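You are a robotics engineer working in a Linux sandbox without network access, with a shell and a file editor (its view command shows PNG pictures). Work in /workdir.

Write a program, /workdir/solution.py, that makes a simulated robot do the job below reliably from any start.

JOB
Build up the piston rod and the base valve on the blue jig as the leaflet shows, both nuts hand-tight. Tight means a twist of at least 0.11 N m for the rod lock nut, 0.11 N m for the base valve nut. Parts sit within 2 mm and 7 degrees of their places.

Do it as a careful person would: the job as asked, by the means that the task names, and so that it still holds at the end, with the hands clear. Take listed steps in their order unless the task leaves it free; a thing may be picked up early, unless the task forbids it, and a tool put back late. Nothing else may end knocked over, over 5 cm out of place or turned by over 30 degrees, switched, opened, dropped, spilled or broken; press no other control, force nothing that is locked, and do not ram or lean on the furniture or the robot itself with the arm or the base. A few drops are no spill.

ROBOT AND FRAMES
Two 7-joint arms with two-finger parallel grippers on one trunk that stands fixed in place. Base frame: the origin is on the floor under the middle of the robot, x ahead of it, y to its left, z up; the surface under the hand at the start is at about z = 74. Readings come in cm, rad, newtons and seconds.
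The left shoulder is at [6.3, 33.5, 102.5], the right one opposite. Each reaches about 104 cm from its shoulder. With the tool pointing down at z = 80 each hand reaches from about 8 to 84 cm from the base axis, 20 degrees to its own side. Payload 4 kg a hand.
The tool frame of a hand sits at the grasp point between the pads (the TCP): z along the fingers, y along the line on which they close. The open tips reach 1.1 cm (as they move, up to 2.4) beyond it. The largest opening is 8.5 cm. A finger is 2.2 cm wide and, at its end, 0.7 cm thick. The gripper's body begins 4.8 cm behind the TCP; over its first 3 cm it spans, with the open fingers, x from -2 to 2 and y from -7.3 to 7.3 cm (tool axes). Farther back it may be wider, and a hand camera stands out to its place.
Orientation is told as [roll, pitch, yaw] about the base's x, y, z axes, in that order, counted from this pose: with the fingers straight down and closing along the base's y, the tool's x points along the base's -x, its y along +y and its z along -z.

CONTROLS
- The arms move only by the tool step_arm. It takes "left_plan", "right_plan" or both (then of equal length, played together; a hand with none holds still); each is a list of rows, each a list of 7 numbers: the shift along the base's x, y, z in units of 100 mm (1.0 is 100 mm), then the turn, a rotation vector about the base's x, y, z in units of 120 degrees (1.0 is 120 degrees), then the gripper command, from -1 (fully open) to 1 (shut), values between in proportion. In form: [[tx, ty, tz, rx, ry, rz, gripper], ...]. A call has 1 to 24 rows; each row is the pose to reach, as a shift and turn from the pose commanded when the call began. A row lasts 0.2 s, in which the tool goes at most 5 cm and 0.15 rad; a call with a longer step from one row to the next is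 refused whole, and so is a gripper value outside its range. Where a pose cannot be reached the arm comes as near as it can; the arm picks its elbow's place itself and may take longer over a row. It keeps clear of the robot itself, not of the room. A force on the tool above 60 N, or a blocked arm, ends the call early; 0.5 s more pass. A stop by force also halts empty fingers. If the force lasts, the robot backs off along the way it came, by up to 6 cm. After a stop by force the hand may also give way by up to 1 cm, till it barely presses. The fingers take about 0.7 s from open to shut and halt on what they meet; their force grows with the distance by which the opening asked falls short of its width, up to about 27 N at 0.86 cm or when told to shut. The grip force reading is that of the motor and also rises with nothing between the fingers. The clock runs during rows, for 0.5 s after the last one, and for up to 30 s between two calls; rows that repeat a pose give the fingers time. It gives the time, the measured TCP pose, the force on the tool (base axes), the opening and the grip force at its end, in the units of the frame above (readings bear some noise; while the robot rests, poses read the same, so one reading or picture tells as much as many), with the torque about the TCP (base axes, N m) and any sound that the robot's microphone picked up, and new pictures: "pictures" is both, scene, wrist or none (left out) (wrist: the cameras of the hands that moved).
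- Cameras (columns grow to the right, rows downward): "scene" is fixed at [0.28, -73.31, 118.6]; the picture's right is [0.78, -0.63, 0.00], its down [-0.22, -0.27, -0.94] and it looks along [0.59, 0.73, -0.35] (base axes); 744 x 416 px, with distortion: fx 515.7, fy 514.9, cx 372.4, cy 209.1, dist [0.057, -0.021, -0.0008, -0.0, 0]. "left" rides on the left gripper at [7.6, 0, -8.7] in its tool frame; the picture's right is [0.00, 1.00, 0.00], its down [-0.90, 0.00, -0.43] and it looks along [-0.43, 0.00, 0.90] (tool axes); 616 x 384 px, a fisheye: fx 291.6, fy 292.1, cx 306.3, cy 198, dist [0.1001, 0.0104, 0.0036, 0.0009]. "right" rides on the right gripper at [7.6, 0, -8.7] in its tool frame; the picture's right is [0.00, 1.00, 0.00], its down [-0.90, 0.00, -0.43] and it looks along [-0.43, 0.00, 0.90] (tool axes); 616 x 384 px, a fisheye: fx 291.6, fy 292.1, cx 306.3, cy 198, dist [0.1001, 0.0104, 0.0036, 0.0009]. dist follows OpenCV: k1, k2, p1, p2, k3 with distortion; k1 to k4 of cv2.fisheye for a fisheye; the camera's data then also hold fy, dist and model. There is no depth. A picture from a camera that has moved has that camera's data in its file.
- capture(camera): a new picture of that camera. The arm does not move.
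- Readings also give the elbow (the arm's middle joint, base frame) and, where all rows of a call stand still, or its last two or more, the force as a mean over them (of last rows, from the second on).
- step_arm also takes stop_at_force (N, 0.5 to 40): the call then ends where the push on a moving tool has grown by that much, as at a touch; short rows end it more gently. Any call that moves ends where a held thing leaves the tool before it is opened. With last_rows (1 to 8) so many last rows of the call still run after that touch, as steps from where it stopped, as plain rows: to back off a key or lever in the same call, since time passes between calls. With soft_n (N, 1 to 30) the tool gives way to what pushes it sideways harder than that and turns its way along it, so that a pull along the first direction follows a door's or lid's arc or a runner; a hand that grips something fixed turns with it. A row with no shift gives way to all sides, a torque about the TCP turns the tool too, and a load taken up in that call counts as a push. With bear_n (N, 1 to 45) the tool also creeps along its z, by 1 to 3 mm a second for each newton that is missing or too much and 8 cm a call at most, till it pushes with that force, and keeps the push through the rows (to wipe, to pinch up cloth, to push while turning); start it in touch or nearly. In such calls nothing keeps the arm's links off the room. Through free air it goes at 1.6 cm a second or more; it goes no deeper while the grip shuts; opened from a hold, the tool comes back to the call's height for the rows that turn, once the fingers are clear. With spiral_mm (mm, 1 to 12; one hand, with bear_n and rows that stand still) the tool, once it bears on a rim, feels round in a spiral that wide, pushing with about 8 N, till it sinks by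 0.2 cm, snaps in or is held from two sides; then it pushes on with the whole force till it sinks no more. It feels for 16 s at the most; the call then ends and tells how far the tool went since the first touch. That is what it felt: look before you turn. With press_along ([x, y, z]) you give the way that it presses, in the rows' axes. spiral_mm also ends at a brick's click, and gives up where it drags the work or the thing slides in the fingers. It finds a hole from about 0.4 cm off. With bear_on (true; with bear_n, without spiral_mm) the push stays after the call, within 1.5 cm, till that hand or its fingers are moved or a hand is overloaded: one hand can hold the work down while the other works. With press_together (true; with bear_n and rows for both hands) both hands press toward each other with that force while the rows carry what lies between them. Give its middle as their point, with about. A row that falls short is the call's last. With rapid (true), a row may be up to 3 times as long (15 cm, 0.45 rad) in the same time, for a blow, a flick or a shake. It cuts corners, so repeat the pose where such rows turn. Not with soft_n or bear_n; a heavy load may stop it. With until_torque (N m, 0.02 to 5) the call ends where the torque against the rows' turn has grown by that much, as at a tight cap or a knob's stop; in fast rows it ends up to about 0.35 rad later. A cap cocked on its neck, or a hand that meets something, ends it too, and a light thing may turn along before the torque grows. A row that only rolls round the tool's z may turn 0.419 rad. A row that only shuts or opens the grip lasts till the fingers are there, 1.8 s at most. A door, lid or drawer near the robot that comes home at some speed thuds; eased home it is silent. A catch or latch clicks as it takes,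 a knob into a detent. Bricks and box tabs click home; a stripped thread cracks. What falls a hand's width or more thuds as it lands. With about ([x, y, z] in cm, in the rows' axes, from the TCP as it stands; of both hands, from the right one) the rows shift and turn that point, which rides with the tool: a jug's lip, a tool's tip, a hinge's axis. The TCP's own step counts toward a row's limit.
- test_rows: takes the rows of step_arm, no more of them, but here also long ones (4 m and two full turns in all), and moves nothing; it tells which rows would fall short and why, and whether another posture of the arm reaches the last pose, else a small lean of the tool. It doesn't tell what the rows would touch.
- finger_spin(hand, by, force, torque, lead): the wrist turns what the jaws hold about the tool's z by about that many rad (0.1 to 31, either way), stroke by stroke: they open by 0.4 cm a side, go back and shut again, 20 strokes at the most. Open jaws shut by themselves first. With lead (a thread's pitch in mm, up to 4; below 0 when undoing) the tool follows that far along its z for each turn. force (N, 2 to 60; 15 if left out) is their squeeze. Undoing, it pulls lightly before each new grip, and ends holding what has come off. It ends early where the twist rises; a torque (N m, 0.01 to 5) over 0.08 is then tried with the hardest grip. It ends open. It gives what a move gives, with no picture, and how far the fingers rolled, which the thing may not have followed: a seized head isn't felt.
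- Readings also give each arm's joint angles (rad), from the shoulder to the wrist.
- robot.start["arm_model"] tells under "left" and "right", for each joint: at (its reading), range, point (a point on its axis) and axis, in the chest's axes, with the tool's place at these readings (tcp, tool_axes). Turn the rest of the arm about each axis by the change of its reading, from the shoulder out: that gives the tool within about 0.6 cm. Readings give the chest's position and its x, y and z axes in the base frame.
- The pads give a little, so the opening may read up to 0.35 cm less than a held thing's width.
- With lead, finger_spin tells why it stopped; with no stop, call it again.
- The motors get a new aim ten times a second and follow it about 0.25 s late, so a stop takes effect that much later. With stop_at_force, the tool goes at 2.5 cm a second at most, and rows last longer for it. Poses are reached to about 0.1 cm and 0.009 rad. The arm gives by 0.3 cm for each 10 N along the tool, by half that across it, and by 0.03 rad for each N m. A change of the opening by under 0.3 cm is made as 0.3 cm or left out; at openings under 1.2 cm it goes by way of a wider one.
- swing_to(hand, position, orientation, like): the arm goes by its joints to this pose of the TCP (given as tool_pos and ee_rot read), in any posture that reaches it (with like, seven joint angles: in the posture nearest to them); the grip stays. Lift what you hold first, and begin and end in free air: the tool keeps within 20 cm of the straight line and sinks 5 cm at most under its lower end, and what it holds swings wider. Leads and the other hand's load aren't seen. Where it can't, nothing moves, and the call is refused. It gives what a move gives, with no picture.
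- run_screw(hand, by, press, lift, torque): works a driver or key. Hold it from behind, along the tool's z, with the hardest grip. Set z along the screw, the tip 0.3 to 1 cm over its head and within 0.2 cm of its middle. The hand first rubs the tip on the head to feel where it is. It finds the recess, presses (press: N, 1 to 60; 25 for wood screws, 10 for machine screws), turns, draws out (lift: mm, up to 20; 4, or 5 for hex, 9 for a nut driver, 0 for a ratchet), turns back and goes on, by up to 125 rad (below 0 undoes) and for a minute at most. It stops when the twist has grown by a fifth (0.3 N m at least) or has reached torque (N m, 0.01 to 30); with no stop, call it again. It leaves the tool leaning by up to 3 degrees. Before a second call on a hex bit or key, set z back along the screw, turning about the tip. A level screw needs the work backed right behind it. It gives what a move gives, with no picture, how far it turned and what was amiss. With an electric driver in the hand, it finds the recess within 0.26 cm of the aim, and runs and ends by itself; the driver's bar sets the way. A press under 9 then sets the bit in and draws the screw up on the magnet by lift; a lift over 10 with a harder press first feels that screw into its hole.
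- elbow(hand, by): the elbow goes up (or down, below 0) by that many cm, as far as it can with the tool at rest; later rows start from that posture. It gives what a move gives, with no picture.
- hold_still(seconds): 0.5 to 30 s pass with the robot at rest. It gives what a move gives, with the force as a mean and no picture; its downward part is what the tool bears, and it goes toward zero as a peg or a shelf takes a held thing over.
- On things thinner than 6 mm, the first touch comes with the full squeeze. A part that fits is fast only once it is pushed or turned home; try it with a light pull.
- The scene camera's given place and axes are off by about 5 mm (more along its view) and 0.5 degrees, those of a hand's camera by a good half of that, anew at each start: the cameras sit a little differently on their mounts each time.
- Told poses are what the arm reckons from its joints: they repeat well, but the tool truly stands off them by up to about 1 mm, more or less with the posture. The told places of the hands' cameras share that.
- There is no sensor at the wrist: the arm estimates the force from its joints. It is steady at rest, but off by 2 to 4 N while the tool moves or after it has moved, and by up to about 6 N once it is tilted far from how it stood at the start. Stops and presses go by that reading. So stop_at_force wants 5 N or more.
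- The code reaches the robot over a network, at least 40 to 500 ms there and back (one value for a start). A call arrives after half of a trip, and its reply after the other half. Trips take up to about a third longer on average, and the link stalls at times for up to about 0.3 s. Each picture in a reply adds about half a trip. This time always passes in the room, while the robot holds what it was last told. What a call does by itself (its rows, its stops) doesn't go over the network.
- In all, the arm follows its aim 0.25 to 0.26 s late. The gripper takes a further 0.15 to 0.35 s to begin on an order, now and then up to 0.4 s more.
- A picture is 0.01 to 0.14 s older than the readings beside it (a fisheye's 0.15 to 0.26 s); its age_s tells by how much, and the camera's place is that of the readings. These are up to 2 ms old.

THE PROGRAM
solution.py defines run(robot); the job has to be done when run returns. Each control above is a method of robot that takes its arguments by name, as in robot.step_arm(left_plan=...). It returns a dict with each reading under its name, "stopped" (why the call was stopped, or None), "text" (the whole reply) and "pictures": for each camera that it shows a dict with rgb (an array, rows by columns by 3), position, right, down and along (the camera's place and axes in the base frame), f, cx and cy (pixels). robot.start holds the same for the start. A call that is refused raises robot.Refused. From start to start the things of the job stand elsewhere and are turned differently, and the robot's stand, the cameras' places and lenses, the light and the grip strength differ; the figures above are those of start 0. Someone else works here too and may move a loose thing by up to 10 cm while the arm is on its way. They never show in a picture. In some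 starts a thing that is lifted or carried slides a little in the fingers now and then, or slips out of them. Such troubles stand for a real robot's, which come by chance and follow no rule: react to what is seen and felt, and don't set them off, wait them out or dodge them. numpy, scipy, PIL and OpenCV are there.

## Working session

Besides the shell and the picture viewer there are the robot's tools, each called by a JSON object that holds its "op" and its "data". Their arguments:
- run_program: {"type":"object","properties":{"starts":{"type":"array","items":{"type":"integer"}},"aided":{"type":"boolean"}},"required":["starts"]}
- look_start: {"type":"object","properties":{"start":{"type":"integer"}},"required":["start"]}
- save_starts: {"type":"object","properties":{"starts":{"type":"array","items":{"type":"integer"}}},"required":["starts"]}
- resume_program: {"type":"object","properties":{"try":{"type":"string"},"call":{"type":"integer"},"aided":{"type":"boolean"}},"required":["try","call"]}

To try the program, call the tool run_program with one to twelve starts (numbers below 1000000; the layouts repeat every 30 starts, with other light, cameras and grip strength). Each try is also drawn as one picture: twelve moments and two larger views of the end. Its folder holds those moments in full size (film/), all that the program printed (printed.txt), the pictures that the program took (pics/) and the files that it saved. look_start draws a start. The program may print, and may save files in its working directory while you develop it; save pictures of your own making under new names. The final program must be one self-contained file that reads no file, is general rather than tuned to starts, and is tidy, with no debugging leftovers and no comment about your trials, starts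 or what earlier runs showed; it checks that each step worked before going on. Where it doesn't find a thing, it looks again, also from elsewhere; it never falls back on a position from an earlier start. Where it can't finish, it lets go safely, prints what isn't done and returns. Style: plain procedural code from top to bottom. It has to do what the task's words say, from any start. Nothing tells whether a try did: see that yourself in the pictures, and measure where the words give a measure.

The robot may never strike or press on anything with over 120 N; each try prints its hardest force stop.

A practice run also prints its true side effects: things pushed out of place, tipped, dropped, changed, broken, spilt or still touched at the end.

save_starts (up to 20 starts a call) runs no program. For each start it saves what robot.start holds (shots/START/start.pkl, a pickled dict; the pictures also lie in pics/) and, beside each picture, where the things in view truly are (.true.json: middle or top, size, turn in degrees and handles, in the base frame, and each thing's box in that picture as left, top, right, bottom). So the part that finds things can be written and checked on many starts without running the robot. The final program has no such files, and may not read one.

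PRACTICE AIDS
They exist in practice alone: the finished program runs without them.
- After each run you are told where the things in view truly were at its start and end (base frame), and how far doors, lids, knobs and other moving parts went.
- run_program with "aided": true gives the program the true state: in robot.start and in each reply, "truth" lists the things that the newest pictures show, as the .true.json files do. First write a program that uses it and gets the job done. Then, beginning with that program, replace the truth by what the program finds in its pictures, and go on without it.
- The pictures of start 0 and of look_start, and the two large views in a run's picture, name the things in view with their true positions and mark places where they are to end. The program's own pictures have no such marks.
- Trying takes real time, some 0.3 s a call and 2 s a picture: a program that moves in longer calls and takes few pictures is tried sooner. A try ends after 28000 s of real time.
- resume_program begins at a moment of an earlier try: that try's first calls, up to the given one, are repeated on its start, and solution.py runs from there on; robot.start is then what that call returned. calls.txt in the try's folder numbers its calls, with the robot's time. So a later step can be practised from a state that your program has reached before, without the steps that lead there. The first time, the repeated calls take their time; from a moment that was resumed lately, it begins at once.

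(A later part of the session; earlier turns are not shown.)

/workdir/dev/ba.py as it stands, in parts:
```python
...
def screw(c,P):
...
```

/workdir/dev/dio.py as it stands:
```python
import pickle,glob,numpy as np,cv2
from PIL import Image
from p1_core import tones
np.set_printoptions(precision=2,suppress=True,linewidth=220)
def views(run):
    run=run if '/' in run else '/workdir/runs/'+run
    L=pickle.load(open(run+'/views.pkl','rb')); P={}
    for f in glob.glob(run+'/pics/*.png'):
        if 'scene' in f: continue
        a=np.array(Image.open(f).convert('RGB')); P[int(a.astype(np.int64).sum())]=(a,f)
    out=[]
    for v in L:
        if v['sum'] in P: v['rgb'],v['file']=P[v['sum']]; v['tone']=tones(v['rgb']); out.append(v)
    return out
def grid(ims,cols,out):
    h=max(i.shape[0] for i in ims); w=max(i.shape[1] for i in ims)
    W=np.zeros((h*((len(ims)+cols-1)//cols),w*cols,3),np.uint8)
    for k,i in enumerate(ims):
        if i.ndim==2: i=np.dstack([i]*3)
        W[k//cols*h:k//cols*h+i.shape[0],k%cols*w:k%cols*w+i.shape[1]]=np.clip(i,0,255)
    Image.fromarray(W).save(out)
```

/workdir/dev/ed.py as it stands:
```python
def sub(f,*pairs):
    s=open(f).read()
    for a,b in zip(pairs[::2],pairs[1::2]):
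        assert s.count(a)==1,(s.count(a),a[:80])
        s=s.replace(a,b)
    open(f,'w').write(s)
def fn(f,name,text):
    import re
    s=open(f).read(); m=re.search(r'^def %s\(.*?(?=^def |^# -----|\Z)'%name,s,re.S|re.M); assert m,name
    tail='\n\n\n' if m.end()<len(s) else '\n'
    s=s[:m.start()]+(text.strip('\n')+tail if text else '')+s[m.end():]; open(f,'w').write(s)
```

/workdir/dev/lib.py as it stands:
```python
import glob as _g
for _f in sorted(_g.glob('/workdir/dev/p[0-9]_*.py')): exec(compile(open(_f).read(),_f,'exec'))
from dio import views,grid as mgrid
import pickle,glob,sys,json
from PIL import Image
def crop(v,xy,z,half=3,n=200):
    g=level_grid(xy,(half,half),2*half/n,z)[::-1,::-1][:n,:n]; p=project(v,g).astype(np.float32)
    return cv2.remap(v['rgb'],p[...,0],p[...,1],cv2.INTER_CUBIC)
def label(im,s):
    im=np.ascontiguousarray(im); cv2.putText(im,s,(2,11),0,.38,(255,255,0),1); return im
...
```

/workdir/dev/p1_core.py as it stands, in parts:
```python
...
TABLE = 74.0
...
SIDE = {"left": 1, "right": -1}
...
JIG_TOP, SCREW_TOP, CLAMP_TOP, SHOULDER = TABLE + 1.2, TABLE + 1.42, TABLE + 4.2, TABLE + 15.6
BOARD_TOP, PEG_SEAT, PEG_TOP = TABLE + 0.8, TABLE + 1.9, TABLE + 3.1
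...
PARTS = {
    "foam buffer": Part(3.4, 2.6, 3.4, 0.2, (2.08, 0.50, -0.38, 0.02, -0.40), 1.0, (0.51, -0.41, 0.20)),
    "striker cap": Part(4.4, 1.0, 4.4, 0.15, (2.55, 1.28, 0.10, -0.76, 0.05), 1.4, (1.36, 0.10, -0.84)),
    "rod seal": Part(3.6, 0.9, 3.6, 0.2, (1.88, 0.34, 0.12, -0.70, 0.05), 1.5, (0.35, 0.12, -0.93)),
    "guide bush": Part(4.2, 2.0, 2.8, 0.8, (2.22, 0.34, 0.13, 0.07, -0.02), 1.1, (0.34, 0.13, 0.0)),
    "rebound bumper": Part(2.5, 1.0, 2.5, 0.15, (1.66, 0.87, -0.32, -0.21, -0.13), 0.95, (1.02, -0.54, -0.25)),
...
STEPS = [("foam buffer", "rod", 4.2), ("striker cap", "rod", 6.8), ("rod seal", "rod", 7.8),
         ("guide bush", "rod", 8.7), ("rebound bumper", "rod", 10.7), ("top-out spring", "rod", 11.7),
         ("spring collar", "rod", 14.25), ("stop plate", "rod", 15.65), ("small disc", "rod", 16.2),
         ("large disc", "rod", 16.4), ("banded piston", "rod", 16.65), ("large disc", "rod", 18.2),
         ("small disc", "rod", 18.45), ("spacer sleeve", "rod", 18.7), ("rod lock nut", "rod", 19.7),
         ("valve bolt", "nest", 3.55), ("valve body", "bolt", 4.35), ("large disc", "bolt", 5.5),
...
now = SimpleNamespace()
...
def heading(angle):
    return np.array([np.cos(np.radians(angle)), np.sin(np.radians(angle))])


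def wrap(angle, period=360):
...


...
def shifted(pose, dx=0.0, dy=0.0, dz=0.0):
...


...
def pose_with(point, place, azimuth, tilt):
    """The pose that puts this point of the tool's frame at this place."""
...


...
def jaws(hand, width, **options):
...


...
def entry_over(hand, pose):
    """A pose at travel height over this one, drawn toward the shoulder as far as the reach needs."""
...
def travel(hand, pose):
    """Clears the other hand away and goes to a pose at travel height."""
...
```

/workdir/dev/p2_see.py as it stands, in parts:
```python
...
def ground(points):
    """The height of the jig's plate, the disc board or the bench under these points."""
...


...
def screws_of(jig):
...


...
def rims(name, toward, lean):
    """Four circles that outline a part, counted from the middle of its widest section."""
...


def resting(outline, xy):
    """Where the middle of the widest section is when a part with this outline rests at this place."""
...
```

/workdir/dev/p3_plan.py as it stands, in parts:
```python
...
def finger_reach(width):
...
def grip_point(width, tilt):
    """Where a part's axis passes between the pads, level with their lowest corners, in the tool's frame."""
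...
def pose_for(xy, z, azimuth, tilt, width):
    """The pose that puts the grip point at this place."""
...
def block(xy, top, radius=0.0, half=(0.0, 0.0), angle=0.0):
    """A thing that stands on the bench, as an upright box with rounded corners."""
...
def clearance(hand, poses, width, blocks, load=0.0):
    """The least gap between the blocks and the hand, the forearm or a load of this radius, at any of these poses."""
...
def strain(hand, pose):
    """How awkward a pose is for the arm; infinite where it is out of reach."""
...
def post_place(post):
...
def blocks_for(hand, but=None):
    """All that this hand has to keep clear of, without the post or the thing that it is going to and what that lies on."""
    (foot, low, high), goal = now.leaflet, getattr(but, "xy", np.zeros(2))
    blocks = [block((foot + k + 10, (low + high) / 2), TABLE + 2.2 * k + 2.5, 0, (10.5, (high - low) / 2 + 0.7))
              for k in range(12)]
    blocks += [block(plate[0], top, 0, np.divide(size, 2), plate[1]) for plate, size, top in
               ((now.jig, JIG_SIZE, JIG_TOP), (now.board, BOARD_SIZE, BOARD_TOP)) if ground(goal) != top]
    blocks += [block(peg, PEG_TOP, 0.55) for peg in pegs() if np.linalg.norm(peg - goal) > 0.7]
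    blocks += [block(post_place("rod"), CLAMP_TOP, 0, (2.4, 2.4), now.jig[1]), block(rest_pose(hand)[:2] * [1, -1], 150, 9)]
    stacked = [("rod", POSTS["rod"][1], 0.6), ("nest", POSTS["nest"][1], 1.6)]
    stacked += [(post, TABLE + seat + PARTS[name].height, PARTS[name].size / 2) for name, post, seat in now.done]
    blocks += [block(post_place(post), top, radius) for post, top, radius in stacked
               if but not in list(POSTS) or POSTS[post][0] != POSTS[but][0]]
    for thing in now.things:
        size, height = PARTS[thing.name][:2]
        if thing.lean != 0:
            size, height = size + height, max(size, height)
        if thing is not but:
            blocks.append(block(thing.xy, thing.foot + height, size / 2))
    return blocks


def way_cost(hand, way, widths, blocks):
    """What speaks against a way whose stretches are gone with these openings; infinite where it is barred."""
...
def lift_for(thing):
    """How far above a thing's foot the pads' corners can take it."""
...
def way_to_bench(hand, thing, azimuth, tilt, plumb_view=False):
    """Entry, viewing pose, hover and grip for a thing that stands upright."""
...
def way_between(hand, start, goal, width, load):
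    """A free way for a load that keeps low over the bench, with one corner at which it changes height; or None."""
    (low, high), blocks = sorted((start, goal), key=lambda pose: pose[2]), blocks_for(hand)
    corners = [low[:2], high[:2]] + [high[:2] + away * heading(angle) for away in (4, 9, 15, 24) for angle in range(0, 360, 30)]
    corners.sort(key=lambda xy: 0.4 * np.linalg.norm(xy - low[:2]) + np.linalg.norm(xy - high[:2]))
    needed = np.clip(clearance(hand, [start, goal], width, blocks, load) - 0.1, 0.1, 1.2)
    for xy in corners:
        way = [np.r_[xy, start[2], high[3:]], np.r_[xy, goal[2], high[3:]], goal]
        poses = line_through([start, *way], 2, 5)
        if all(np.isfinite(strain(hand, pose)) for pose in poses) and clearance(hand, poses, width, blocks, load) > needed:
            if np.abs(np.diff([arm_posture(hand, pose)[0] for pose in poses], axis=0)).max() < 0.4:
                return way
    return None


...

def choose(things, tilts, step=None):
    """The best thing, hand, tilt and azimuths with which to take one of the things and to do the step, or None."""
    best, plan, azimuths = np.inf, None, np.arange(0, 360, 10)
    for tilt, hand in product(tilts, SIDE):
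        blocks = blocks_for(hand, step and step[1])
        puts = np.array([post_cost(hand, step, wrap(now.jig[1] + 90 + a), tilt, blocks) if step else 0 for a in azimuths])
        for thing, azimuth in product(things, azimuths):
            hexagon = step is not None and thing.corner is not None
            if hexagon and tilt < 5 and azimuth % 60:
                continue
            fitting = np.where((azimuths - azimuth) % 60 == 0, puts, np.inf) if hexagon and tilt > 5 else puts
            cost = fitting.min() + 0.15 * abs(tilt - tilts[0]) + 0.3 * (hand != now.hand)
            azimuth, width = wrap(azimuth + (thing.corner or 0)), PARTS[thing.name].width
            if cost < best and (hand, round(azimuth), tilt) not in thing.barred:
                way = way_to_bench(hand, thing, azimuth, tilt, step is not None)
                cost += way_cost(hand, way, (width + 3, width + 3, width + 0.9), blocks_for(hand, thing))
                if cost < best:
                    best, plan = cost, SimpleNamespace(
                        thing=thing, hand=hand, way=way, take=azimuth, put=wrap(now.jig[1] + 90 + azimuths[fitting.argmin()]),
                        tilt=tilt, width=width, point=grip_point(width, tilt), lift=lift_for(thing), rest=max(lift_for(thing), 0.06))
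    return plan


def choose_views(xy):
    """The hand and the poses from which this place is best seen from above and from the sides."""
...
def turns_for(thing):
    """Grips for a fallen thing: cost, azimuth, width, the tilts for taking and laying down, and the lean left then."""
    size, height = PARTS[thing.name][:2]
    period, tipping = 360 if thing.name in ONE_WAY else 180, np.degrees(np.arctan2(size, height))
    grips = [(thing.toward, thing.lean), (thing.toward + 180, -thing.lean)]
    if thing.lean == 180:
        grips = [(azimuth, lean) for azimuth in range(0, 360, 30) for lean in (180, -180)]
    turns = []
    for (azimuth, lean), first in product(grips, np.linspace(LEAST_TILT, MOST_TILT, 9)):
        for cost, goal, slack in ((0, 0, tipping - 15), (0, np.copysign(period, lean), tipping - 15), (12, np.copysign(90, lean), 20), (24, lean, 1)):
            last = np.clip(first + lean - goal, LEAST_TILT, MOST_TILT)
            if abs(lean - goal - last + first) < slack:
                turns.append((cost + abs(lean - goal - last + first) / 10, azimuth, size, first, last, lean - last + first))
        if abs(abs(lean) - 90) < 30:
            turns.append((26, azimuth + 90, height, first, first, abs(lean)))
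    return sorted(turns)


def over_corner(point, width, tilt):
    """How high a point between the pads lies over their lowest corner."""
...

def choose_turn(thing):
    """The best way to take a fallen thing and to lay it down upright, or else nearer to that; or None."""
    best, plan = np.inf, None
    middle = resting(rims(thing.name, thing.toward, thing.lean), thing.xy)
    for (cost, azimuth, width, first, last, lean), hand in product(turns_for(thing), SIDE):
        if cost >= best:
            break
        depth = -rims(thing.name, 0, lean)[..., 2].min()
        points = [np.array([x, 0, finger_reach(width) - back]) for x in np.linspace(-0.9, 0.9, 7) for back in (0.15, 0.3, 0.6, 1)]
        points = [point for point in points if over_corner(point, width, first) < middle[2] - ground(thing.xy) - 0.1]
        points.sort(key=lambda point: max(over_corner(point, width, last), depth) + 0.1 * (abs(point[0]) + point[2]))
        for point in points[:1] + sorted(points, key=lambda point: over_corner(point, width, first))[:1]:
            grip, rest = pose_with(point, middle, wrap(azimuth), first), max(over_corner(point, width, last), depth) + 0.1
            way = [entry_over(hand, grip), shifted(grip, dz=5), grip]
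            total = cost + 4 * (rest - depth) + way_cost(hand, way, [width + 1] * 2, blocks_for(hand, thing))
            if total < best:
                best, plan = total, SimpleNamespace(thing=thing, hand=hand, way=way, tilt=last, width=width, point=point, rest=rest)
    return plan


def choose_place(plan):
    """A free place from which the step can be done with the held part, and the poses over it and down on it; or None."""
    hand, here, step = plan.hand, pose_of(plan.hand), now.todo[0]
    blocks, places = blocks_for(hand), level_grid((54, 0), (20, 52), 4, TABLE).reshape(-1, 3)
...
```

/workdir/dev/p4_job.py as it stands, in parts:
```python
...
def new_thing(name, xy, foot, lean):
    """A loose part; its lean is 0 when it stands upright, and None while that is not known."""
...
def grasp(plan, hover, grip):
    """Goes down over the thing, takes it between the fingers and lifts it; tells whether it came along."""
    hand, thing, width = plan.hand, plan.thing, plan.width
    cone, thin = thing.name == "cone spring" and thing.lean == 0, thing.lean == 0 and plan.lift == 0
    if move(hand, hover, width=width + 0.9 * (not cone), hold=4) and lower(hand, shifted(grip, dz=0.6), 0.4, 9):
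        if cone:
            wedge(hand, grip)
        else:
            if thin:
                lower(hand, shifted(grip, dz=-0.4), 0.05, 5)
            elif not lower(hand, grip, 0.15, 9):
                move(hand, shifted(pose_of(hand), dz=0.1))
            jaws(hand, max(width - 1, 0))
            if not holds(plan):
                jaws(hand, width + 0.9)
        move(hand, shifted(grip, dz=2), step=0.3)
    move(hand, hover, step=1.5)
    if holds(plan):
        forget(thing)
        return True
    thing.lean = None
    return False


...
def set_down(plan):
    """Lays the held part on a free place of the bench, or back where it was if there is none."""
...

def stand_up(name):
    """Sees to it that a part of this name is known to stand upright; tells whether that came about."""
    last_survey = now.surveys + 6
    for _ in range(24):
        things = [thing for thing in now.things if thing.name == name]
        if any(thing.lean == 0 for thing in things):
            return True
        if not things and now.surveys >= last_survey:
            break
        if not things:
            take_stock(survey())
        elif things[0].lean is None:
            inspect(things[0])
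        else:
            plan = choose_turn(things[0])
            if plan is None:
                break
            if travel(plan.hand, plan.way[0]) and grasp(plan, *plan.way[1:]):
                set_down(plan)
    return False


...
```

```bash
cd /workdir/dev; grep -m2 "fit_mount\|^.*stock foam\|stock " ../runs/030_start259/trace.txt | cut -c1-200; cat >> lib.py <<'EOF'
import re,time
def restore(run):
    L=open(f'/workdir/runs/{run}/trace.txt').read().split('\n'); num=lambda s:[float(x) for x in re.findall(r'-?\d+\.?\d*(?:e-?\d+)?',s)]
    f=[num(l.split('->')[1]) for l in L if 'fit_mount' in l and 'None' not in l]; now.jig=(np.array(f[-1][6:8]),f[-1][8])
    s=[l for l in L if ' stock ' in l][0].split(' stock ')[1]; a,b=s.split(' board '); b,c=b.split(' leaflet ')
    now.board=(np.array(num(b)[:2]),num(b)[2]); now.leaflet=num(c); now.done=[]; now.todo=list(STEPS); now.hand=None
    now.things=[new_thing(n.strip(),np.array(num(x)),PEG_SEAT if PARTS[n.strip()].lift<0 else TABLE,0) for n,x in re.findall(r'([a-z -]+)\[(.*?)\]',a)]
EOF
cat > e28.py <<'EOF'
from lib import *
restore('030_start259'); print(now.jig,now.leaflet)
now.done=STEPS[:18]; now.todo=STEPS[18:]; now.things=[t for t in now.things if t.name in('cone spring','base valve nut')]
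T=[t for t in now.things if t.name=='cone spring'][0]; print(T.xy,[t.xy for t in now.things])
for tilt in (0,14,30,38,46,54):
  for hand in SIDE:
    o=[]
    for az in range(-180,180,20):
        way=way_to_bench(hand,T,az,tilt); B=blocks_for(hand,T)
        if np.isfinite(sum(strain(hand,p) for p in way)): o.append(f'{az}:%.1f'%min(clearance(hand,np.linspace(a,b,4),w,B) for a,b,w in zip(way,way[1:],(5,5,2.85))))
    print(tilt,hand,' '.join(o))
EOF
python e28.py
```

```text
  39   85.9 fit_mount ((view,view,view,view,view)) -> ([ 0.17  0.16 -0.16  0.   -0.   -0.  ],([59.92  2.96],89.97))
  52  115.2 fit_mount ((view,view,view,view,view)) -> ([-0.15  0.06  0.42 -0.   -0.    0.  ],([60.12  2.98],89.98))
(array([60.12,  2.98]), 89.98) [78.5, -32.4, 10.95]
[66.85  7.48] [array([ 60.75, -32.58]), array([66.85,  7.48])]
0 left -180:-2.2 -160:-2.2 -140:-1.8 -120:-0.5 -100:-1.8 -80:-1.8 -60:-0.5 -40:-0.1 -20:-0.6 0:-1.0 20:-0.6 40:-0.1 60:-0.5 80:-1.8 100:-1.8 120:-0.5
0 right 
14 left -160:-1.2 -140:-0.6 -120:-0.6 -100:-0.8 -80:-1.8 -60:-1.8 -40:-1.6 -20:-2.8 0:-3.6 20:-2.8 40:-1.6 60:-1.8 80:-1.8 100:-1.6
14 right -40:-1.6 -20:-2.8 0:-3.6 20:-2.8 40:-1.6 60:-1.8 80:-1.8 100:-0.8
30 left -120:-0.3 -100:-0.2 -80:-1.3 -60:-2.0 -40:-2.0 -20:-3.7 0:-4.5 20:-3.7 40:-2.0 60:-2.0 80:-1.6
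30 right -40:-2.0 -20:-3.7 0:-4.5 20:-3.7 40:-2.0 60:-2.0 80:-1.3 100:-0.2
38 left -120:-0.2 -100:-0.2 -80:-0.8 -60:-1.8 -40:-2.0 -20:-4.0 0:-4.3 20:-4.0 40:-2.0 60:-1.8
38 right -40:-2.0 -20:-4.0 0:-4.3 20:-4.0 40:-2.0 60:-1.8 80:-0.8 100:-0.2
46 left -100:-0.2 -80:-0.7 -60:-1.8 -40:-2.0 -20:-3.6 0:-4.2 20:-3.6 40:-2.0 60:-1.8
46 right -40:-2.0 -20:-3.6 0:-4.2 20:-3.6 40:-2.0 60:-1.8 80:-0.7 100:-0.2
54 left -100:-0.3 -80:-0.7 -60:-1.6 -40:-2.0 -20:-2.8 0:-4.0 20:-2.8 40:-2.0 60:-2.2
54 right -40:-2.0 -20:-2.8 0:-4.0 20:-2.8 40:-2.0 60:-2.2 80:-0.7 100:-0.3
```

```bash
cd /workdir/dev; cat > /tmp/ed1.py <<'EOF'
from ed import *
sub('p3_plan.py',
'''    blocks += [block(post_place("rod"), CLAMP_TOP''','''    blocks += [block(screw[:2], SCREW_TOP + 0.2, 0.5) for screw in screws_of(now.jig)]
    blocks += [block(post_place("rod"), CLAMP_TOP''',
'''    corners = [low[:2], high[:2]] + [high[:2] + away * heading(angle) for away in (4, 9, 15, 24) for angle in range(0, 360, 30)]
''','''    corners = [low[:2]] + [high[:2] + away * heading(angle) for away in (6, 11, 17, 24) for angle in range(0, 360, 30)]
''',
'''        for thing, azimuth in product(things, azimuths):
''','''        for thing, azimuth, spare in product(things, azimuths, spares_for(things[0])):
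''',
'cost = fitting.min() + 0.15 * abs(tilt - tilts[0]) + 0.3 * (hand != now.hand)','cost = fitting.min() + 0.15 * abs(tilt - tilts[0]) + 0.3 * (hand != now.hand) + 4 * (spare < 0.9)',
'(width + 3, width + 3, width + 0.9)','(width + 3, width + spare, width + spare)',
'tilt=tilt, width=width, point=grip_point(width, tilt), lift=lift_for(thing), rest=max(lift_for(thing), 0.06))',
'tilt=tilt, width=width, spare=spare, point=grip_point(width, tilt), lift=lift_for(thing),\n                        rest=max(lift_for(thing), 0.06))',
'''def choose(things''','''def spares_for(thing):
    """By how much the jaws may be wider than the thing as they go down; the cone spring is wedged between them."""
    return (0,) if thing.name == "cone spring" and thing.lean == 0 else (0.9, 0.5)


def choose(things''',
'''    if thing.lean == 180:
        grips = [(azimuth, lean) for azimuth in range(0, 360, 30) for lean in (180, -180)]
''','''    if thing.lean % 180 == 0:
        grips = [(azimuth, lean) for azimuth in range(0, 360, 30) for lean in {thing.lean, -thing.lean}]
''')
fn('p3_plan.py','choose_turn','''
def choose_turn(thing):
    """The best way to take a thing however it lies, and to lay it down upright or else nearer to that; or None."""
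    best, plan, blocks = np.inf, None, {hand: blocks_for(hand, thing) for hand in SIDE}
    middle = resting(rims(thing.name, thing.toward, thing.lean), thing.xy)
    room = middle[2] - ground(thing.xy) - 0.1
    for (effort, azimuth, width, first, last, lean), hand in product(turns_for(thing), SIDE):
        if effort >= best or not np.isfinite(strain(hand, pose_for(thing.xy, middle[2], azimuth, first, 2))):
            continue
        depth = -rims(thing.name, 0, lean)[..., 2].min()
        for back, aside, spare in product((1, 0.5, 0.2), (0, -0.45, 0.45, -0.85, 0.85), (1.1, 0.6)):
            point = np.array([aside, 0, finger_reach(width) - back])
            rest = max(over_corner(point, width, last), depth) + 0.1
            cost = effort + 4 * (rest - depth) + abs(aside) + 0.2 / back + 3 * (spare < 1)
            if cost < best and over_corner(point, width, first) < room:
                grip = pose_with(point, middle, wrap(azimuth), first)
                way = [entry_over(hand, grip), shifted(grip, dz=5), grip]
                cost += way_cost(hand, way, [width + spare] * 2, blocks[hand])
                if cost < best:
                    best, plan = cost, SimpleNamespace(thing=thing, hand=hand, way=way, tilt=last, width=width, spare=spare,
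                                                       point=point, lift=None, rest=rest)
    return plan
''')
sub('p4_job.py','width=width + 0.9 * (not cone), hold=4)','width=width + plan.spare, hold=4)',
'''cone, thin = thing.name == "cone spring" and thing.lean == 0, thing.lean == 0 and plan.lift == 0
''','''cone, thin = thing.name == "cone spring" and thing.lean == 0, plan.lift == 0
''','jaws(hand, width + 0.9)\n','jaws(hand, width + plan.spare)\n',
'''        else:
            plan = choose_turn(things[0])
            if plan is None:
                break
            if travel(plan.hand, plan.way[0]) and grasp(plan, *plan.way[1:]):
                set_down(plan)
''','''        elif not turn_over(things[0]):
            break
''','''def stand_up(''','''def turn_over(thing):
    """Tries to lay a thing, however it lies, upright on a free place; tells whether there is any way to take it."""
    plan = choose_turn(thing)
    if plan is not None and travel(plan.hand, plan.way[0]) and grasp(plan, *plan.way[1:]):
        set_down(plan)
    return plan is not None


def stand_up(''','''        if plan is None:
            return False
        now.hand, plan.post''','''        if plan is None:
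            if turn_over(things[0]):
                continue
            return False
        now.hand, plan.post''')
EOF
PYTHONPATH=. python /tmp/ed1.py; cat > e28.py <<'EOF'
from lib import *
np.set_printoptions(precision=2,suppress=True)
restore('030_start259'); ALL=now.things
now.done=STEPS[:18]; now.todo=STEPS[18:]; now.things=[t for t in now.things if t.name in('cone spring','base valve nut')]
T=[t for t in now.things if t.name=='cone spring'][0]
for tl,st in (((0,4,7),STEPS[18]),((0, 7, 38, 30, 46, 22, 54, 14),None)):
    t=time.time(); p=choose([T],tl,st); print(p and (p.hand,p.tilt,p.take),time.time()-t)
now.done=[]; now.todo=list(STEPS); now.things=ALL
rng=np.random.default_rng(0)
for name,lean in (('rod seal',180),('rod seal',90),('valve bolt',97),('guide bush',117),('top-out spring',90),('rod lock nut',180),('rod lock nut',90),('cone spring',108),('cone spring',180),('foam buffer',180),('foam buffer',90),('large disc',52),('banded piston',90),('spacer sleeve',0)):
    T=[t for t in now.things if t.name==name][0]; T.lean=lean; T.toward=rng.uniform(0,360); f=T.foot; T.foot=TABLE
    if 'disc' in name: T.xy=T.xy+.9*heading(T.toward+180)
    t=time.time(); p=choose_turn(T); t1=time.time()-t; t=time.time(); h,P=choose_views(T.xy)
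    print(name,lean,T.xy,'to %.0f'%T.toward,p and (p.hand,p.way[2][3:],round(p.tilt),p.width,p.point,round(p.rest,2)),'%.1f s'%t1,h,len(P),P[0][2:],'%.1f s'%(time.time()-t)); T.lean=0; T.foot=f
EOF
python e28.py
```

```text
None 1.244044303894043
('left', 0, np.float64(-40.0)) 1.7611207962036133
rod seal 180 [57.09 23.43] to 229 ('right', array([30., 60.]), -30, 3.6, array([-0.85,  0.  ,  2.12]), np.float64(1.9)) 0.2 s left 4 [ 81.9 -30.   25. ] 0.4 s
rod seal 90 [57.09 23.43] to 97 ('left', array([ 97.12, -31.  ]), 59, 3.6, array([-0.85,  0.  ,  1.82]), np.float64(0.57)) 0.1 s left 4 [ 81.9 -30.   25. ] 0.4 s
valve bolt 97 [71.39 -2.35] to 15 ('right', array([14.75, 21.  ]), 28, 1.9, array([0.  , 0.  , 1.94]), np.float64(1.06)) 0.1 s right 3 [81.9  0.  25. ] 0.4 s
guide bush 117 [42.04 22.97] to 6 ('left', array([  5.95, -31.  ]), 60, 4.2, array([0.  , 0.  , 1.74]), np.float64(1.3)) 0.0 s right 4 [81.9 60.  25. ] 0.4 s
top-out spring 90 [41.59  3.5 ] to 293 ('right', array([-67.22, -31.  ]), 59, 2.2, array([0.  , 0.  , 1.92]), np.float64(1.4)) 0.0 s right 4 [81.9 90.  25. ] 0.4 s
rod lock nut 180 [47.21 34.4 ] to 329 ('right', array([30., 60.]), -30, 1.9, array([-0.45,  0.  ,  2.24]), np.float64(1.05)) 0.1 s right 4 [81.9 60.  25. ] 0.4 s
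rod lock nut 90 [47.21 34.4 ] to 218 ('right', array([38.39, 34.  ]), -44, 1.9, array([0.  , 0.  , 2.24]), np.float64(1.01)) 0.1 s right 4 [81.9 60.  25. ] 0.4 s
cone spring 108 [66.85  7.48] to 263 ('right', array([82.62, 34.  ]), -44, 2.05, array([-0.85,  0.  ,  2.23]), np.float64(1.6)) 1.3 s left 4 [100.9 -30.   25. ] 0.4 s
cone spring 180 [66.85  7.48] to 196 ('left', array([ 60., -31.]), 59, 2.05, array([0.  , 0.  , 2.23]), np.float64(1.15)) 2.5 s left 4 [100.9 -30.   25. ] 0.4 s
foam buffer 180 [53.01 37.22] to 337 ('left', array([-120.,  -31.]), 59, 3.4, array([0.  , 0.  , 1.34]), np.float64(1.8)) 0.2 s left 4 [ 81.9 -60.   25. ] 0.4 s
foam buffer 90 [53.01 37.22] to 294 ('left', array([-66.29, -31.  ]), 59, 3.4, array([-0.85,  0.  ,  1.84]), np.float64(0.65)) 0.0 s left 4 [ 81.9 -60.   25. ] 0.4 s
large disc 52 [ 72.3  -27.67] to 1 ('right', array([ 0.99, 47.  ]), -44, 2.7, array([0. , 0. , 2.2]), np.float64(1.01)) 0.3 s right 4 [81.9  0.  25. ] 0.3 s
banded piston 90 [51.76  8.35] to 309 ('right', array([128.67, -31.  ]), 59, 3.2, array([-0.85,  0.  ,  1.86]), np.float64(0.85)) 0.4 s right 4 [81.9 30.  25. ] 0.4 s
spacer sleeve 0 [ 61.75 -10.77] to 12 ('right', array([90., -5.]), -5, 1.8, array([0.  , 0.  , 2.24]), np.float64(0.6)) 0.7 s right 4 [81.9 30.  25. ] 0.4 s
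```

```bash
cd /workdir/dev; wc -l p1_core.py p2_see.py p3_plan.py p4_job.py tail.py; cat build.sh; cat p1_core.py
```

```text
  294 p1_core.py
  298 p2_see.py
  272 p3_plan.py
  403 p4_job.py
   67 tail.py
 1334 total
#!/bin/bash
cd /workdir/dev; if [ "$1" = final ]; then cat p[0-9]_*.py > ../solution.py; else cat p[0-9]_*.py tail.py $1 > ../solution.py; fi; python -m py_compile ../solution.py && wc -l ../solution.py
"""Builds up the piston rod and the base valve on the blue jig.

Lengths are in cm, angles in degrees. A pose is (x, y, z, azimuth, tilt): the fingers lean
by the tilt from straight down toward the azimuth, with the hand camera on the upper side.
"""
from collections import namedtuple
from itertools import product
from types import SimpleNamespace

import cv2
import numpy as np
from scipy import ndimage, optimize
from scipy.spatial.transform import Rotation

TABLE = 74.0
HOVER = TABLE + 5.5
TRAVEL = 106.0
CELL = 0.15
WIDE = 8.5
SIDE = {"left": 1, "right": -1}
CAMERA_PLACE = np.array([7.6, 0.0, -8.7])
CAMERA_AXES = np.array([[0, 1, 0], [-0.9026, 0, -0.4305], [-0.4305, 0, 0.9026]])
TOOL_AT_ZERO = np.diag([-1.0, 1.0, -1.0])
GREY = (0.35, 0.1, 0.0)

JIG_SIZE, BOARD_SIZE = (20.0, 9.0), (17.0, 11.0)
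JIG_TOP, SCREW_TOP, CLAMP_TOP, SHOULDER = TABLE + 1.2, TABLE + 1.42, TABLE + 4.2, TABLE + 15.6
BOARD_TOP, PEG_SEAT, PEG_TOP = TABLE + 0.8, TABLE + 1.9, TABLE + 3.1
LEAST_TILT, MOST_TILT = -44, 60
PITCH, NUT_FLATS = 0.125, 1.7
NUDGES = [(0, 0)] + [(0.09, angle) for angle in (0, 180, 90, 270)] + [(0.16, angle) for angle in (45, 225, 135, 315, 0, 180, 90, 270)]

# What the parts go onto: how far along the jig it stands, its top, and the radii of the edges on that top.
POSTS = {"rod": (4.5, TABLE + 20.5, (0.2, 0.5)),
         "nest": (-5.5, TABLE + 4.15, (1.4, 1.75)),
         "bolt": (-5.5, TABLE + 7.65, (0.2, 0.45))}

# The pads take a part where it has this width, this far (lift) above its foot. From afar it is a spot:
# radius, tones of its rim, blueness of its core. From close by its top has the tones of face at the radius ring.
Part = namedtuple("Part", "size height width lift spot ring face")
PARTS = {
    "foam buffer": Part(3.4, 2.6, 3.4, 0.2, (2.08, 0.50, -0.38, 0.02, -0.40), 1.0, (0.51, -0.41, 0.20)),
    "striker cap": Part(4.4, 1.0, 4.4, 0.15, (2.55, 1.28, 0.10, -0.76, 0.05), 1.4, (1.36, 0.10, -0.84)),
    "rod seal": Part(3.6, 0.9, 3.6, 0.2, (1.88, 0.34, 0.12, -0.70, 0.05), 1.5, (0.35, 0.12, -0.93)),
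    "guide bush": Part(4.2, 2.0, 2.8, 0.8, (2.22, 0.34, 0.13, 0.07, -0.02), 1.1, (0.34, 0.13, 0.0)),
    "rebound bumper": Part(2.5, 1.0, 2.5, 0.15, (1.66, 0.87, -0.32, -0.21, -0.13), 0.95, (1.02, -0.54, -0.25)),
    "top-out spring": Part(2.2, 2.6, 2.2, 0.3, (1.47, -0.02, 0.59, -0.65, 0.59), 0.92, (-0.01, 0.68, -0.45)),
    "spring collar": Part(2.8, 0.8, 2.8, 0.15, (1.61, 0.37, 0.07, 0.44, 0.04), 1.0, (0.36, 0.07, 0.43)),
    "stop plate": Part(2.3, 0.5, 2.3, -0.4, (1.25, 0.36, 0.12, -0.05, 0.10), 0.8, (0.35, 0.12, -0.18)),
    "small disc": Part(1.9, 0.2, 1.9, -0.4, (1.05, 0.49, -0.28, -0.20, -0.05), 0.7, (0.56, -0.55, -0.45)),
    "large disc": Part(2.7, 0.2, 2.7, -0.4, (1.5, 0.0, 0.56, -0.25, 0.25), 0.9, (-0.07, 0.64, -0.43)),
    "banded piston": Part(3.2, 1.5, 3.2, 0.15, (1.88, 0.81, -0.26, -0.59, -0.30), 1.35, (0.88, -0.38, -0.61)),
    "spacer sleeve": Part(1.8, 1.0, 1.8, 0.15, (0.98, 0.24, 0.09, -0.88, 0.08), 0.65, (0.33, 0.12, -0.92)),
    "rod lock nut": Part(1.9, 1.2, 1.7, 0.2, (1.01, 0.29, 0.04, -0.21, 0.27), 0.52, (0.15, 0.46, -0.37)),
    "valve bolt": Part(1.9, 4.1, 0.8, 1.0, (1.05, 0.35, -0.15, -0.18, -0.14), 0.68, (0.40, -0.20, -0.25)),
    "valve body": Part(3.6, 1.1, 3.6, 0.15, (1.89, 0.37, 0.08, -0.21, 0.09), 1.5, (0.36, 0.08, -0.20)),
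    "cone spring": Part(2.05, 1.2, 1.95, 0.12, (1.36, 0.56, 0.55, -0.48, 0.31), 0.8, (0.80, 0.80, -0.56)),
    "base valve nut": Part(1.9, 0.85, 1.7, 0.15, (0.98, 0.32, 0.08, -0.07, 0.08), 0.62, (0.34, 0.09, -0.08)),
}

# Parts that have a right way up: how high their widest section is, and their widths just above it and at the top.
ONE_WAY = {"foam buffer": (1.1, 3.1, 2.6), "rod seal": (0.9, 3.6, 3.6), "guide bush": (0.6, 2.8, 2.8),
           "rod lock nut": (0.8, 1.45, 1.45), "valve bolt": (0.7, 0.8, 0.8), "cone spring": (0.1, 2.05, 1.5)}

# The leaflet's steps: the part, what it goes onto, and how high over the bench its foot comes to lie.
STEPS = [("foam buffer", "rod", 4.2), ("striker cap", "rod", 6.8), ("rod seal", "rod", 7.8),
         ("guide bush", "rod", 8.7), ("rebound bumper", "rod", 10.7), ("top-out spring", "rod", 11.7),
         ("spring collar", "rod", 14.25), ("stop plate", "rod", 15.65), ("small disc", "rod", 16.2),
         ("large disc", "rod", 16.4), ("banded piston", "rod", 16.65), ("large disc", "rod", 18.2),
         ("small disc", "rod", 18.45), ("spacer sleeve", "rod", 18.7), ("rod lock nut", "rod", 19.7),
         ("valve bolt", "nest", 3.55), ("valve body", "bolt", 4.35), ("large disc", "bolt", 5.5),
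         ("cone spring", "bolt", 5.7), ("base valve nut", "bolt", 6.9)]

now = SimpleNamespace()


# ---------------------------------------------------------------- moving

def heading(angle):
    return np.array([np.cos(np.radians(angle)), np.sin(np.radians(angle))])


def wrap(angle, period=360):
    return (angle + period / 2) % period - period / 2


def tool_axes(azimuth, tilt):
    turn = Rotation.from_euler("ZY", [azimuth, -tilt], degrees=True)
    return turn.as_matrix() @ np.diag([1.0, -1.0, -1.0])


def measured_axes(hand):
    return Rotation.from_euler("xyz", now.reply[hand + "_ee_rot"]).as_matrix() @ TOOL_AT_ZERO


def pose_of(hand):
    axes = measured_axes(hand)
    azimuth = np.degrees(np.arctan2(axes[0, 1], -axes[1, 1]))
    tilt = np.degrees(np.arctan2(axes[2, 0], -axes[2, 2]))
    return np.array([*now.reply[hand + "_tool_pos"], azimuth, tilt])


def opening(hand):
    return now.reply[hand + "_gripper_width"]


def shifted(pose, dx=0.0, dy=0.0, dz=0.0):
    return np.array(pose, float) + [dx, dy, dz, 0, 0]


def at_height(pose, z):
    return shifted(pose, dz=z - pose[2])


def pose_with(point, place, azimuth, tilt):
    """The pose that puts this point of the tool's frame at this place."""
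    return np.array([*(place - tool_axes(azimuth, tilt) @ point), azimuth, tilt])


def line_through(poses, step, turn):
    """Poses at most a step and a turn apart, along straight lines from the first pose through the others."""
    path, pose = [], poses[0]
    for target in poses[1:]:
        way = np.array(target, float) - pose
        way[3] = wrap(way[3])
        count = int(max(1, np.ceil(np.linalg.norm(way[:3]) / step), np.ceil(np.hypot(*way[3:]) / turn)))
        path += [pose + way * (k + 1) / count for k in range(count)]
        pose = path[-1]
    return path


def note(hand, reply, wanted=None):
    """Keeps a reply, and the pose from which the hand's next rows count: its readings scatter round that pose."""
    now.reply = reply
    place, axes = np.array(reply[hand + "_tool_pos"]), measured_axes(hand)
    if wanted is not None and np.abs(wanted[:3] - place).max() < 0.12:
        turn = Rotation.from_matrix(tool_axes(*wanted[3:]) @ axes.T).as_rotvec()
        place, axes = place + 0.7 * (wanted[:3] - place), Rotation.from_rotvec(0.7 * turn).as_matrix() @ axes
    now.aim[hand] = place, axes


def rows_for(hand, poses):
    place, axes = now.aim[hand]
    rows = []
    for pose in poses:
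        turn = Rotation.from_matrix(tool_axes(*pose[3:]) @ axes.T).as_rotvec() / np.radians(120)
        rows.append([float(v) for v in (*(pose[:3] - place) / 10, *turn, now.grip[hand])])
    return rows


def set_width(hand, width):
    now.grip[hand] = float(np.clip(1 - width / 4.27, -1, 1))


def jaws(hand, width, **options):
    set_width(hand, width)
    now.reply = now.robot.step_arm(**{hand + "_plan": [[0, 0, 0, 0, 0, 0, now.grip[hand]]] * 3}, **options)


def move(hand, *targets, step=4.5, turn=7.5, width=None, hold=0, **options):
    """Goes through the poses in straight lines; tells whether the last one was reached."""
    if width is not None:
        set_width(hand, width)
    path = line_through([pose_of(hand), *targets], step, turn)
    path += path[-1:] * hold
    while path:
        part, path = path[:24], path[24:]
        note(hand, now.robot.step_arm(**{hand + "_plan": rows_for(hand, part)}, **options), part[-1])
        miss = pose_of(hand) - part[-1]
        if now.reply["stopped"] or np.abs(miss[:3]).max() > 0.5 or np.abs(wrap(miss[3:])).max() > 2.5:
            return False
    return True


def lower(hand, pose, step, force):
    """Goes straight down to the pose; tells whether it got there without a touch."""
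    heights = np.linspace(pose_of(hand)[2], pose[2], int(abs(pose_of(hand)[2] - pose[2]) / step) + 2)[1:]
    for first in range(0, len(heights), 24):
        rows = rows_for(hand, [at_height(pose, z) for z in heights[first:first + 24]])
        reply = now.robot.step_arm(**{hand + "_plan": rows}, stop_at_force=force)
        note(hand, reply, at_height(pose, reply[hand + "_tool_pos"][2] if reply["stopped"] else heights[first:first + 24][-1]))
        if reply["stopped"]:
            return False
    return True


def arm_posture(hand, pose):
    """Joint angles with the elbow straight up, the wrist's distance from the shoulder, and the elbow."""
    side, axes, upper, fore = SIDE[hand], tool_axes(*pose[3:]), 42.1, 31.4
    shoulder = np.array([6.0, 33.0 * side, 102.5])
    wrist = np.array(pose[:3]) - 31.0 * axes[:, 2] - shoulder
    span, plane = np.linalg.norm(wrist), np.arctan2(wrist[1], wrist[0])
    bend = np.arccos(np.clip((span ** 2 - upper ** 2 - fore ** 2) / (2 * upper * fore), -1, 1))
    lean = np.arccos(wrist[2] / span) - np.arctan2(fore * np.sin(bend), upper + fore * np.cos(bend))
    rest = Rotation.from_euler("ZY", [plane, lean + bend]).as_matrix().T @ axes @ np.diag([-1.0, -1.0, 1.0])
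    roll, pitch, spin = np.arctan2(rest[1, 2], rest[0, 2]), np.arccos(np.clip(rest[2, 2], -1, 1)), np.arctan2(rest[2, 1], -rest[2, 0])
    if abs(roll) > np.pi / 2:
        roll, pitch, spin = wrap(roll + np.pi, 2 * np.pi), -pitch, wrap(spin + np.pi, 2 * np.pi)
    elbow = shoulder + upper * np.array([np.sin(lean) * np.cos(plane), np.sin(lean) * np.sin(plane), np.cos(lean)])
    return np.array([-side * plane, lean, 0, bend, side * roll, pitch, side * spin]), span, elbow


def swing(hand, pose):
    """Goes by the joints to a pose in free air, ending with the elbow up."""
    orientation = Rotation.from_matrix(tool_axes(*pose[3:]) @ TOOL_AT_ZERO).as_euler("xyz")
    try:
        note(hand, now.robot.swing_to(hand=hand, position=[float(v) for v in pose[:3]], orientation=orientation.tolist(),
                                      like=arm_posture(hand, pose)[0].tolist()), pose)
    except now.robot.Refused:
        return False
    return np.abs(pose_of(hand)[:3] - pose[:3]).max() < 1


def roll(hand, angle):
    """Turns the hand about its fingers' axis, counterclockwise as seen from above."""
    axis, count = -measured_axes(hand)[:, 2], int(abs(angle) / 20) + 1
    rows = [[0, 0, 0, *(float(v) for v in axis * angle / 120 * (k + 1) / count), now.grip[hand]] for k in range(count)]
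    note(hand, now.robot.step_arm(**{hand + "_plan": rows}))


def entry_over(hand, pose):
    """A pose at travel height over this one, drawn toward the shoulder as far as the reach needs."""
    entry = at_height(pose, max(TRAVEL, pose[2]))
    inward = np.array([6, 33 * SIDE[hand]]) + 31 * tool_axes(*pose[3:])[:2, 2] - pose[:2]
    for _ in range(25):
        if arm_posture(hand, entry)[1] < 71:
            break
        entry = shifted(entry, *inward / np.linalg.norm(inward))
    return entry


def rise(hand):
    pose = pose_of(hand)
    if pose[2] < TRAVEL - 1:
        move(hand, at_height(pose, min(pose[2] + 4, TRAVEL)), entry_over(hand, pose))


def rest_pose(hand):
    return np.array([30, 52 * SIDE[hand], 110, 0, 10.0])


def park(hand):
    if np.linalg.norm(pose_of(hand)[:3] - rest_pose(hand)[:3]) > 3:
        rise(hand)
        if not swing(hand, rest_pose(hand)):
            move(hand, rest_pose(hand))


def travel(hand, pose):
    """Clears the other hand away and goes to a pose at travel height."""
    park("left" if hand == "right" else "right")
    rise(hand)
    if swing(hand, pose) or swing(hand, pose):
        return True
    park(hand)
    return swing(hand, pose) or move(hand, pose)


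# ---------------------------------------------------------------- cameras

def mounted(view, mount):
    """The view with its camera placed by the tool's pose and a correction of the mount."""
    axes = CAMERA_AXES @ Rotation.from_rotvec(mount[3:]).as_matrix().T @ view["tool"].T
    return dict(view, axes=axes, place=view["tcp"] + view["tool"] @ (CAMERA_PLACE + mount[:3]))


def tones(rgb):
    """Redness, blueness and lightness of each pixel as logarithms, counted from the green bench's."""
    logs = np.log(cv2.GaussianBlur(rgb.astype(np.float32), (0, 0), 0.6) + 12)
    tone = np.dstack([logs[..., 0] - logs[..., 1], logs[..., 2] - logs[..., 1], logs[..., 1]])
    bench = (tone[..., 0] < -0.2) & (np.abs(tone[..., 1]) < 0.3) & (tone[..., 2] > 4)
    return tone - (np.median(tone[bench], axis=0) if bench.sum() > 500 else np.float32([-0.4, -0.1, 4.9]))


def look(hand):
    now.reply = now.robot.step_arm(**{hand + "_plan": [[0, 0, 0, 0, 0, 0, now.grip[hand]]]}, pictures="wrist")
    view = dict(now.reply["pictures"][hand], hand=hand, tool=measured_axes(hand), opening=opening(hand),
                tcp=np.array(now.reply[hand + "_tool_pos"]))
    view["tone"] = tones(view["rgb"])
    return mounted(view, now.mount[hand])


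def project(view, points):
    local = (np.asarray(points, float) - view["place"]) @ view["axes"].T
    off = np.hypot(local[..., 0], local[..., 1]) + 1e-9
    angle = np.arctan2(off, local[..., 2])
    scale = angle * np.polyval([*view["dist"][3::-1], 1], angle ** 2) / off
    return local[..., :2] * scale[..., None] * [view["f"], view["fy"]] + [view["cx"], view["cy"]]


def camera_over(x, y, z, azimuth, tilt):
    """The pose that puts the hand's camera at this place."""
    return pose_with(CAMERA_PLACE, np.array([x, y, z]), azimuth, tilt)
```

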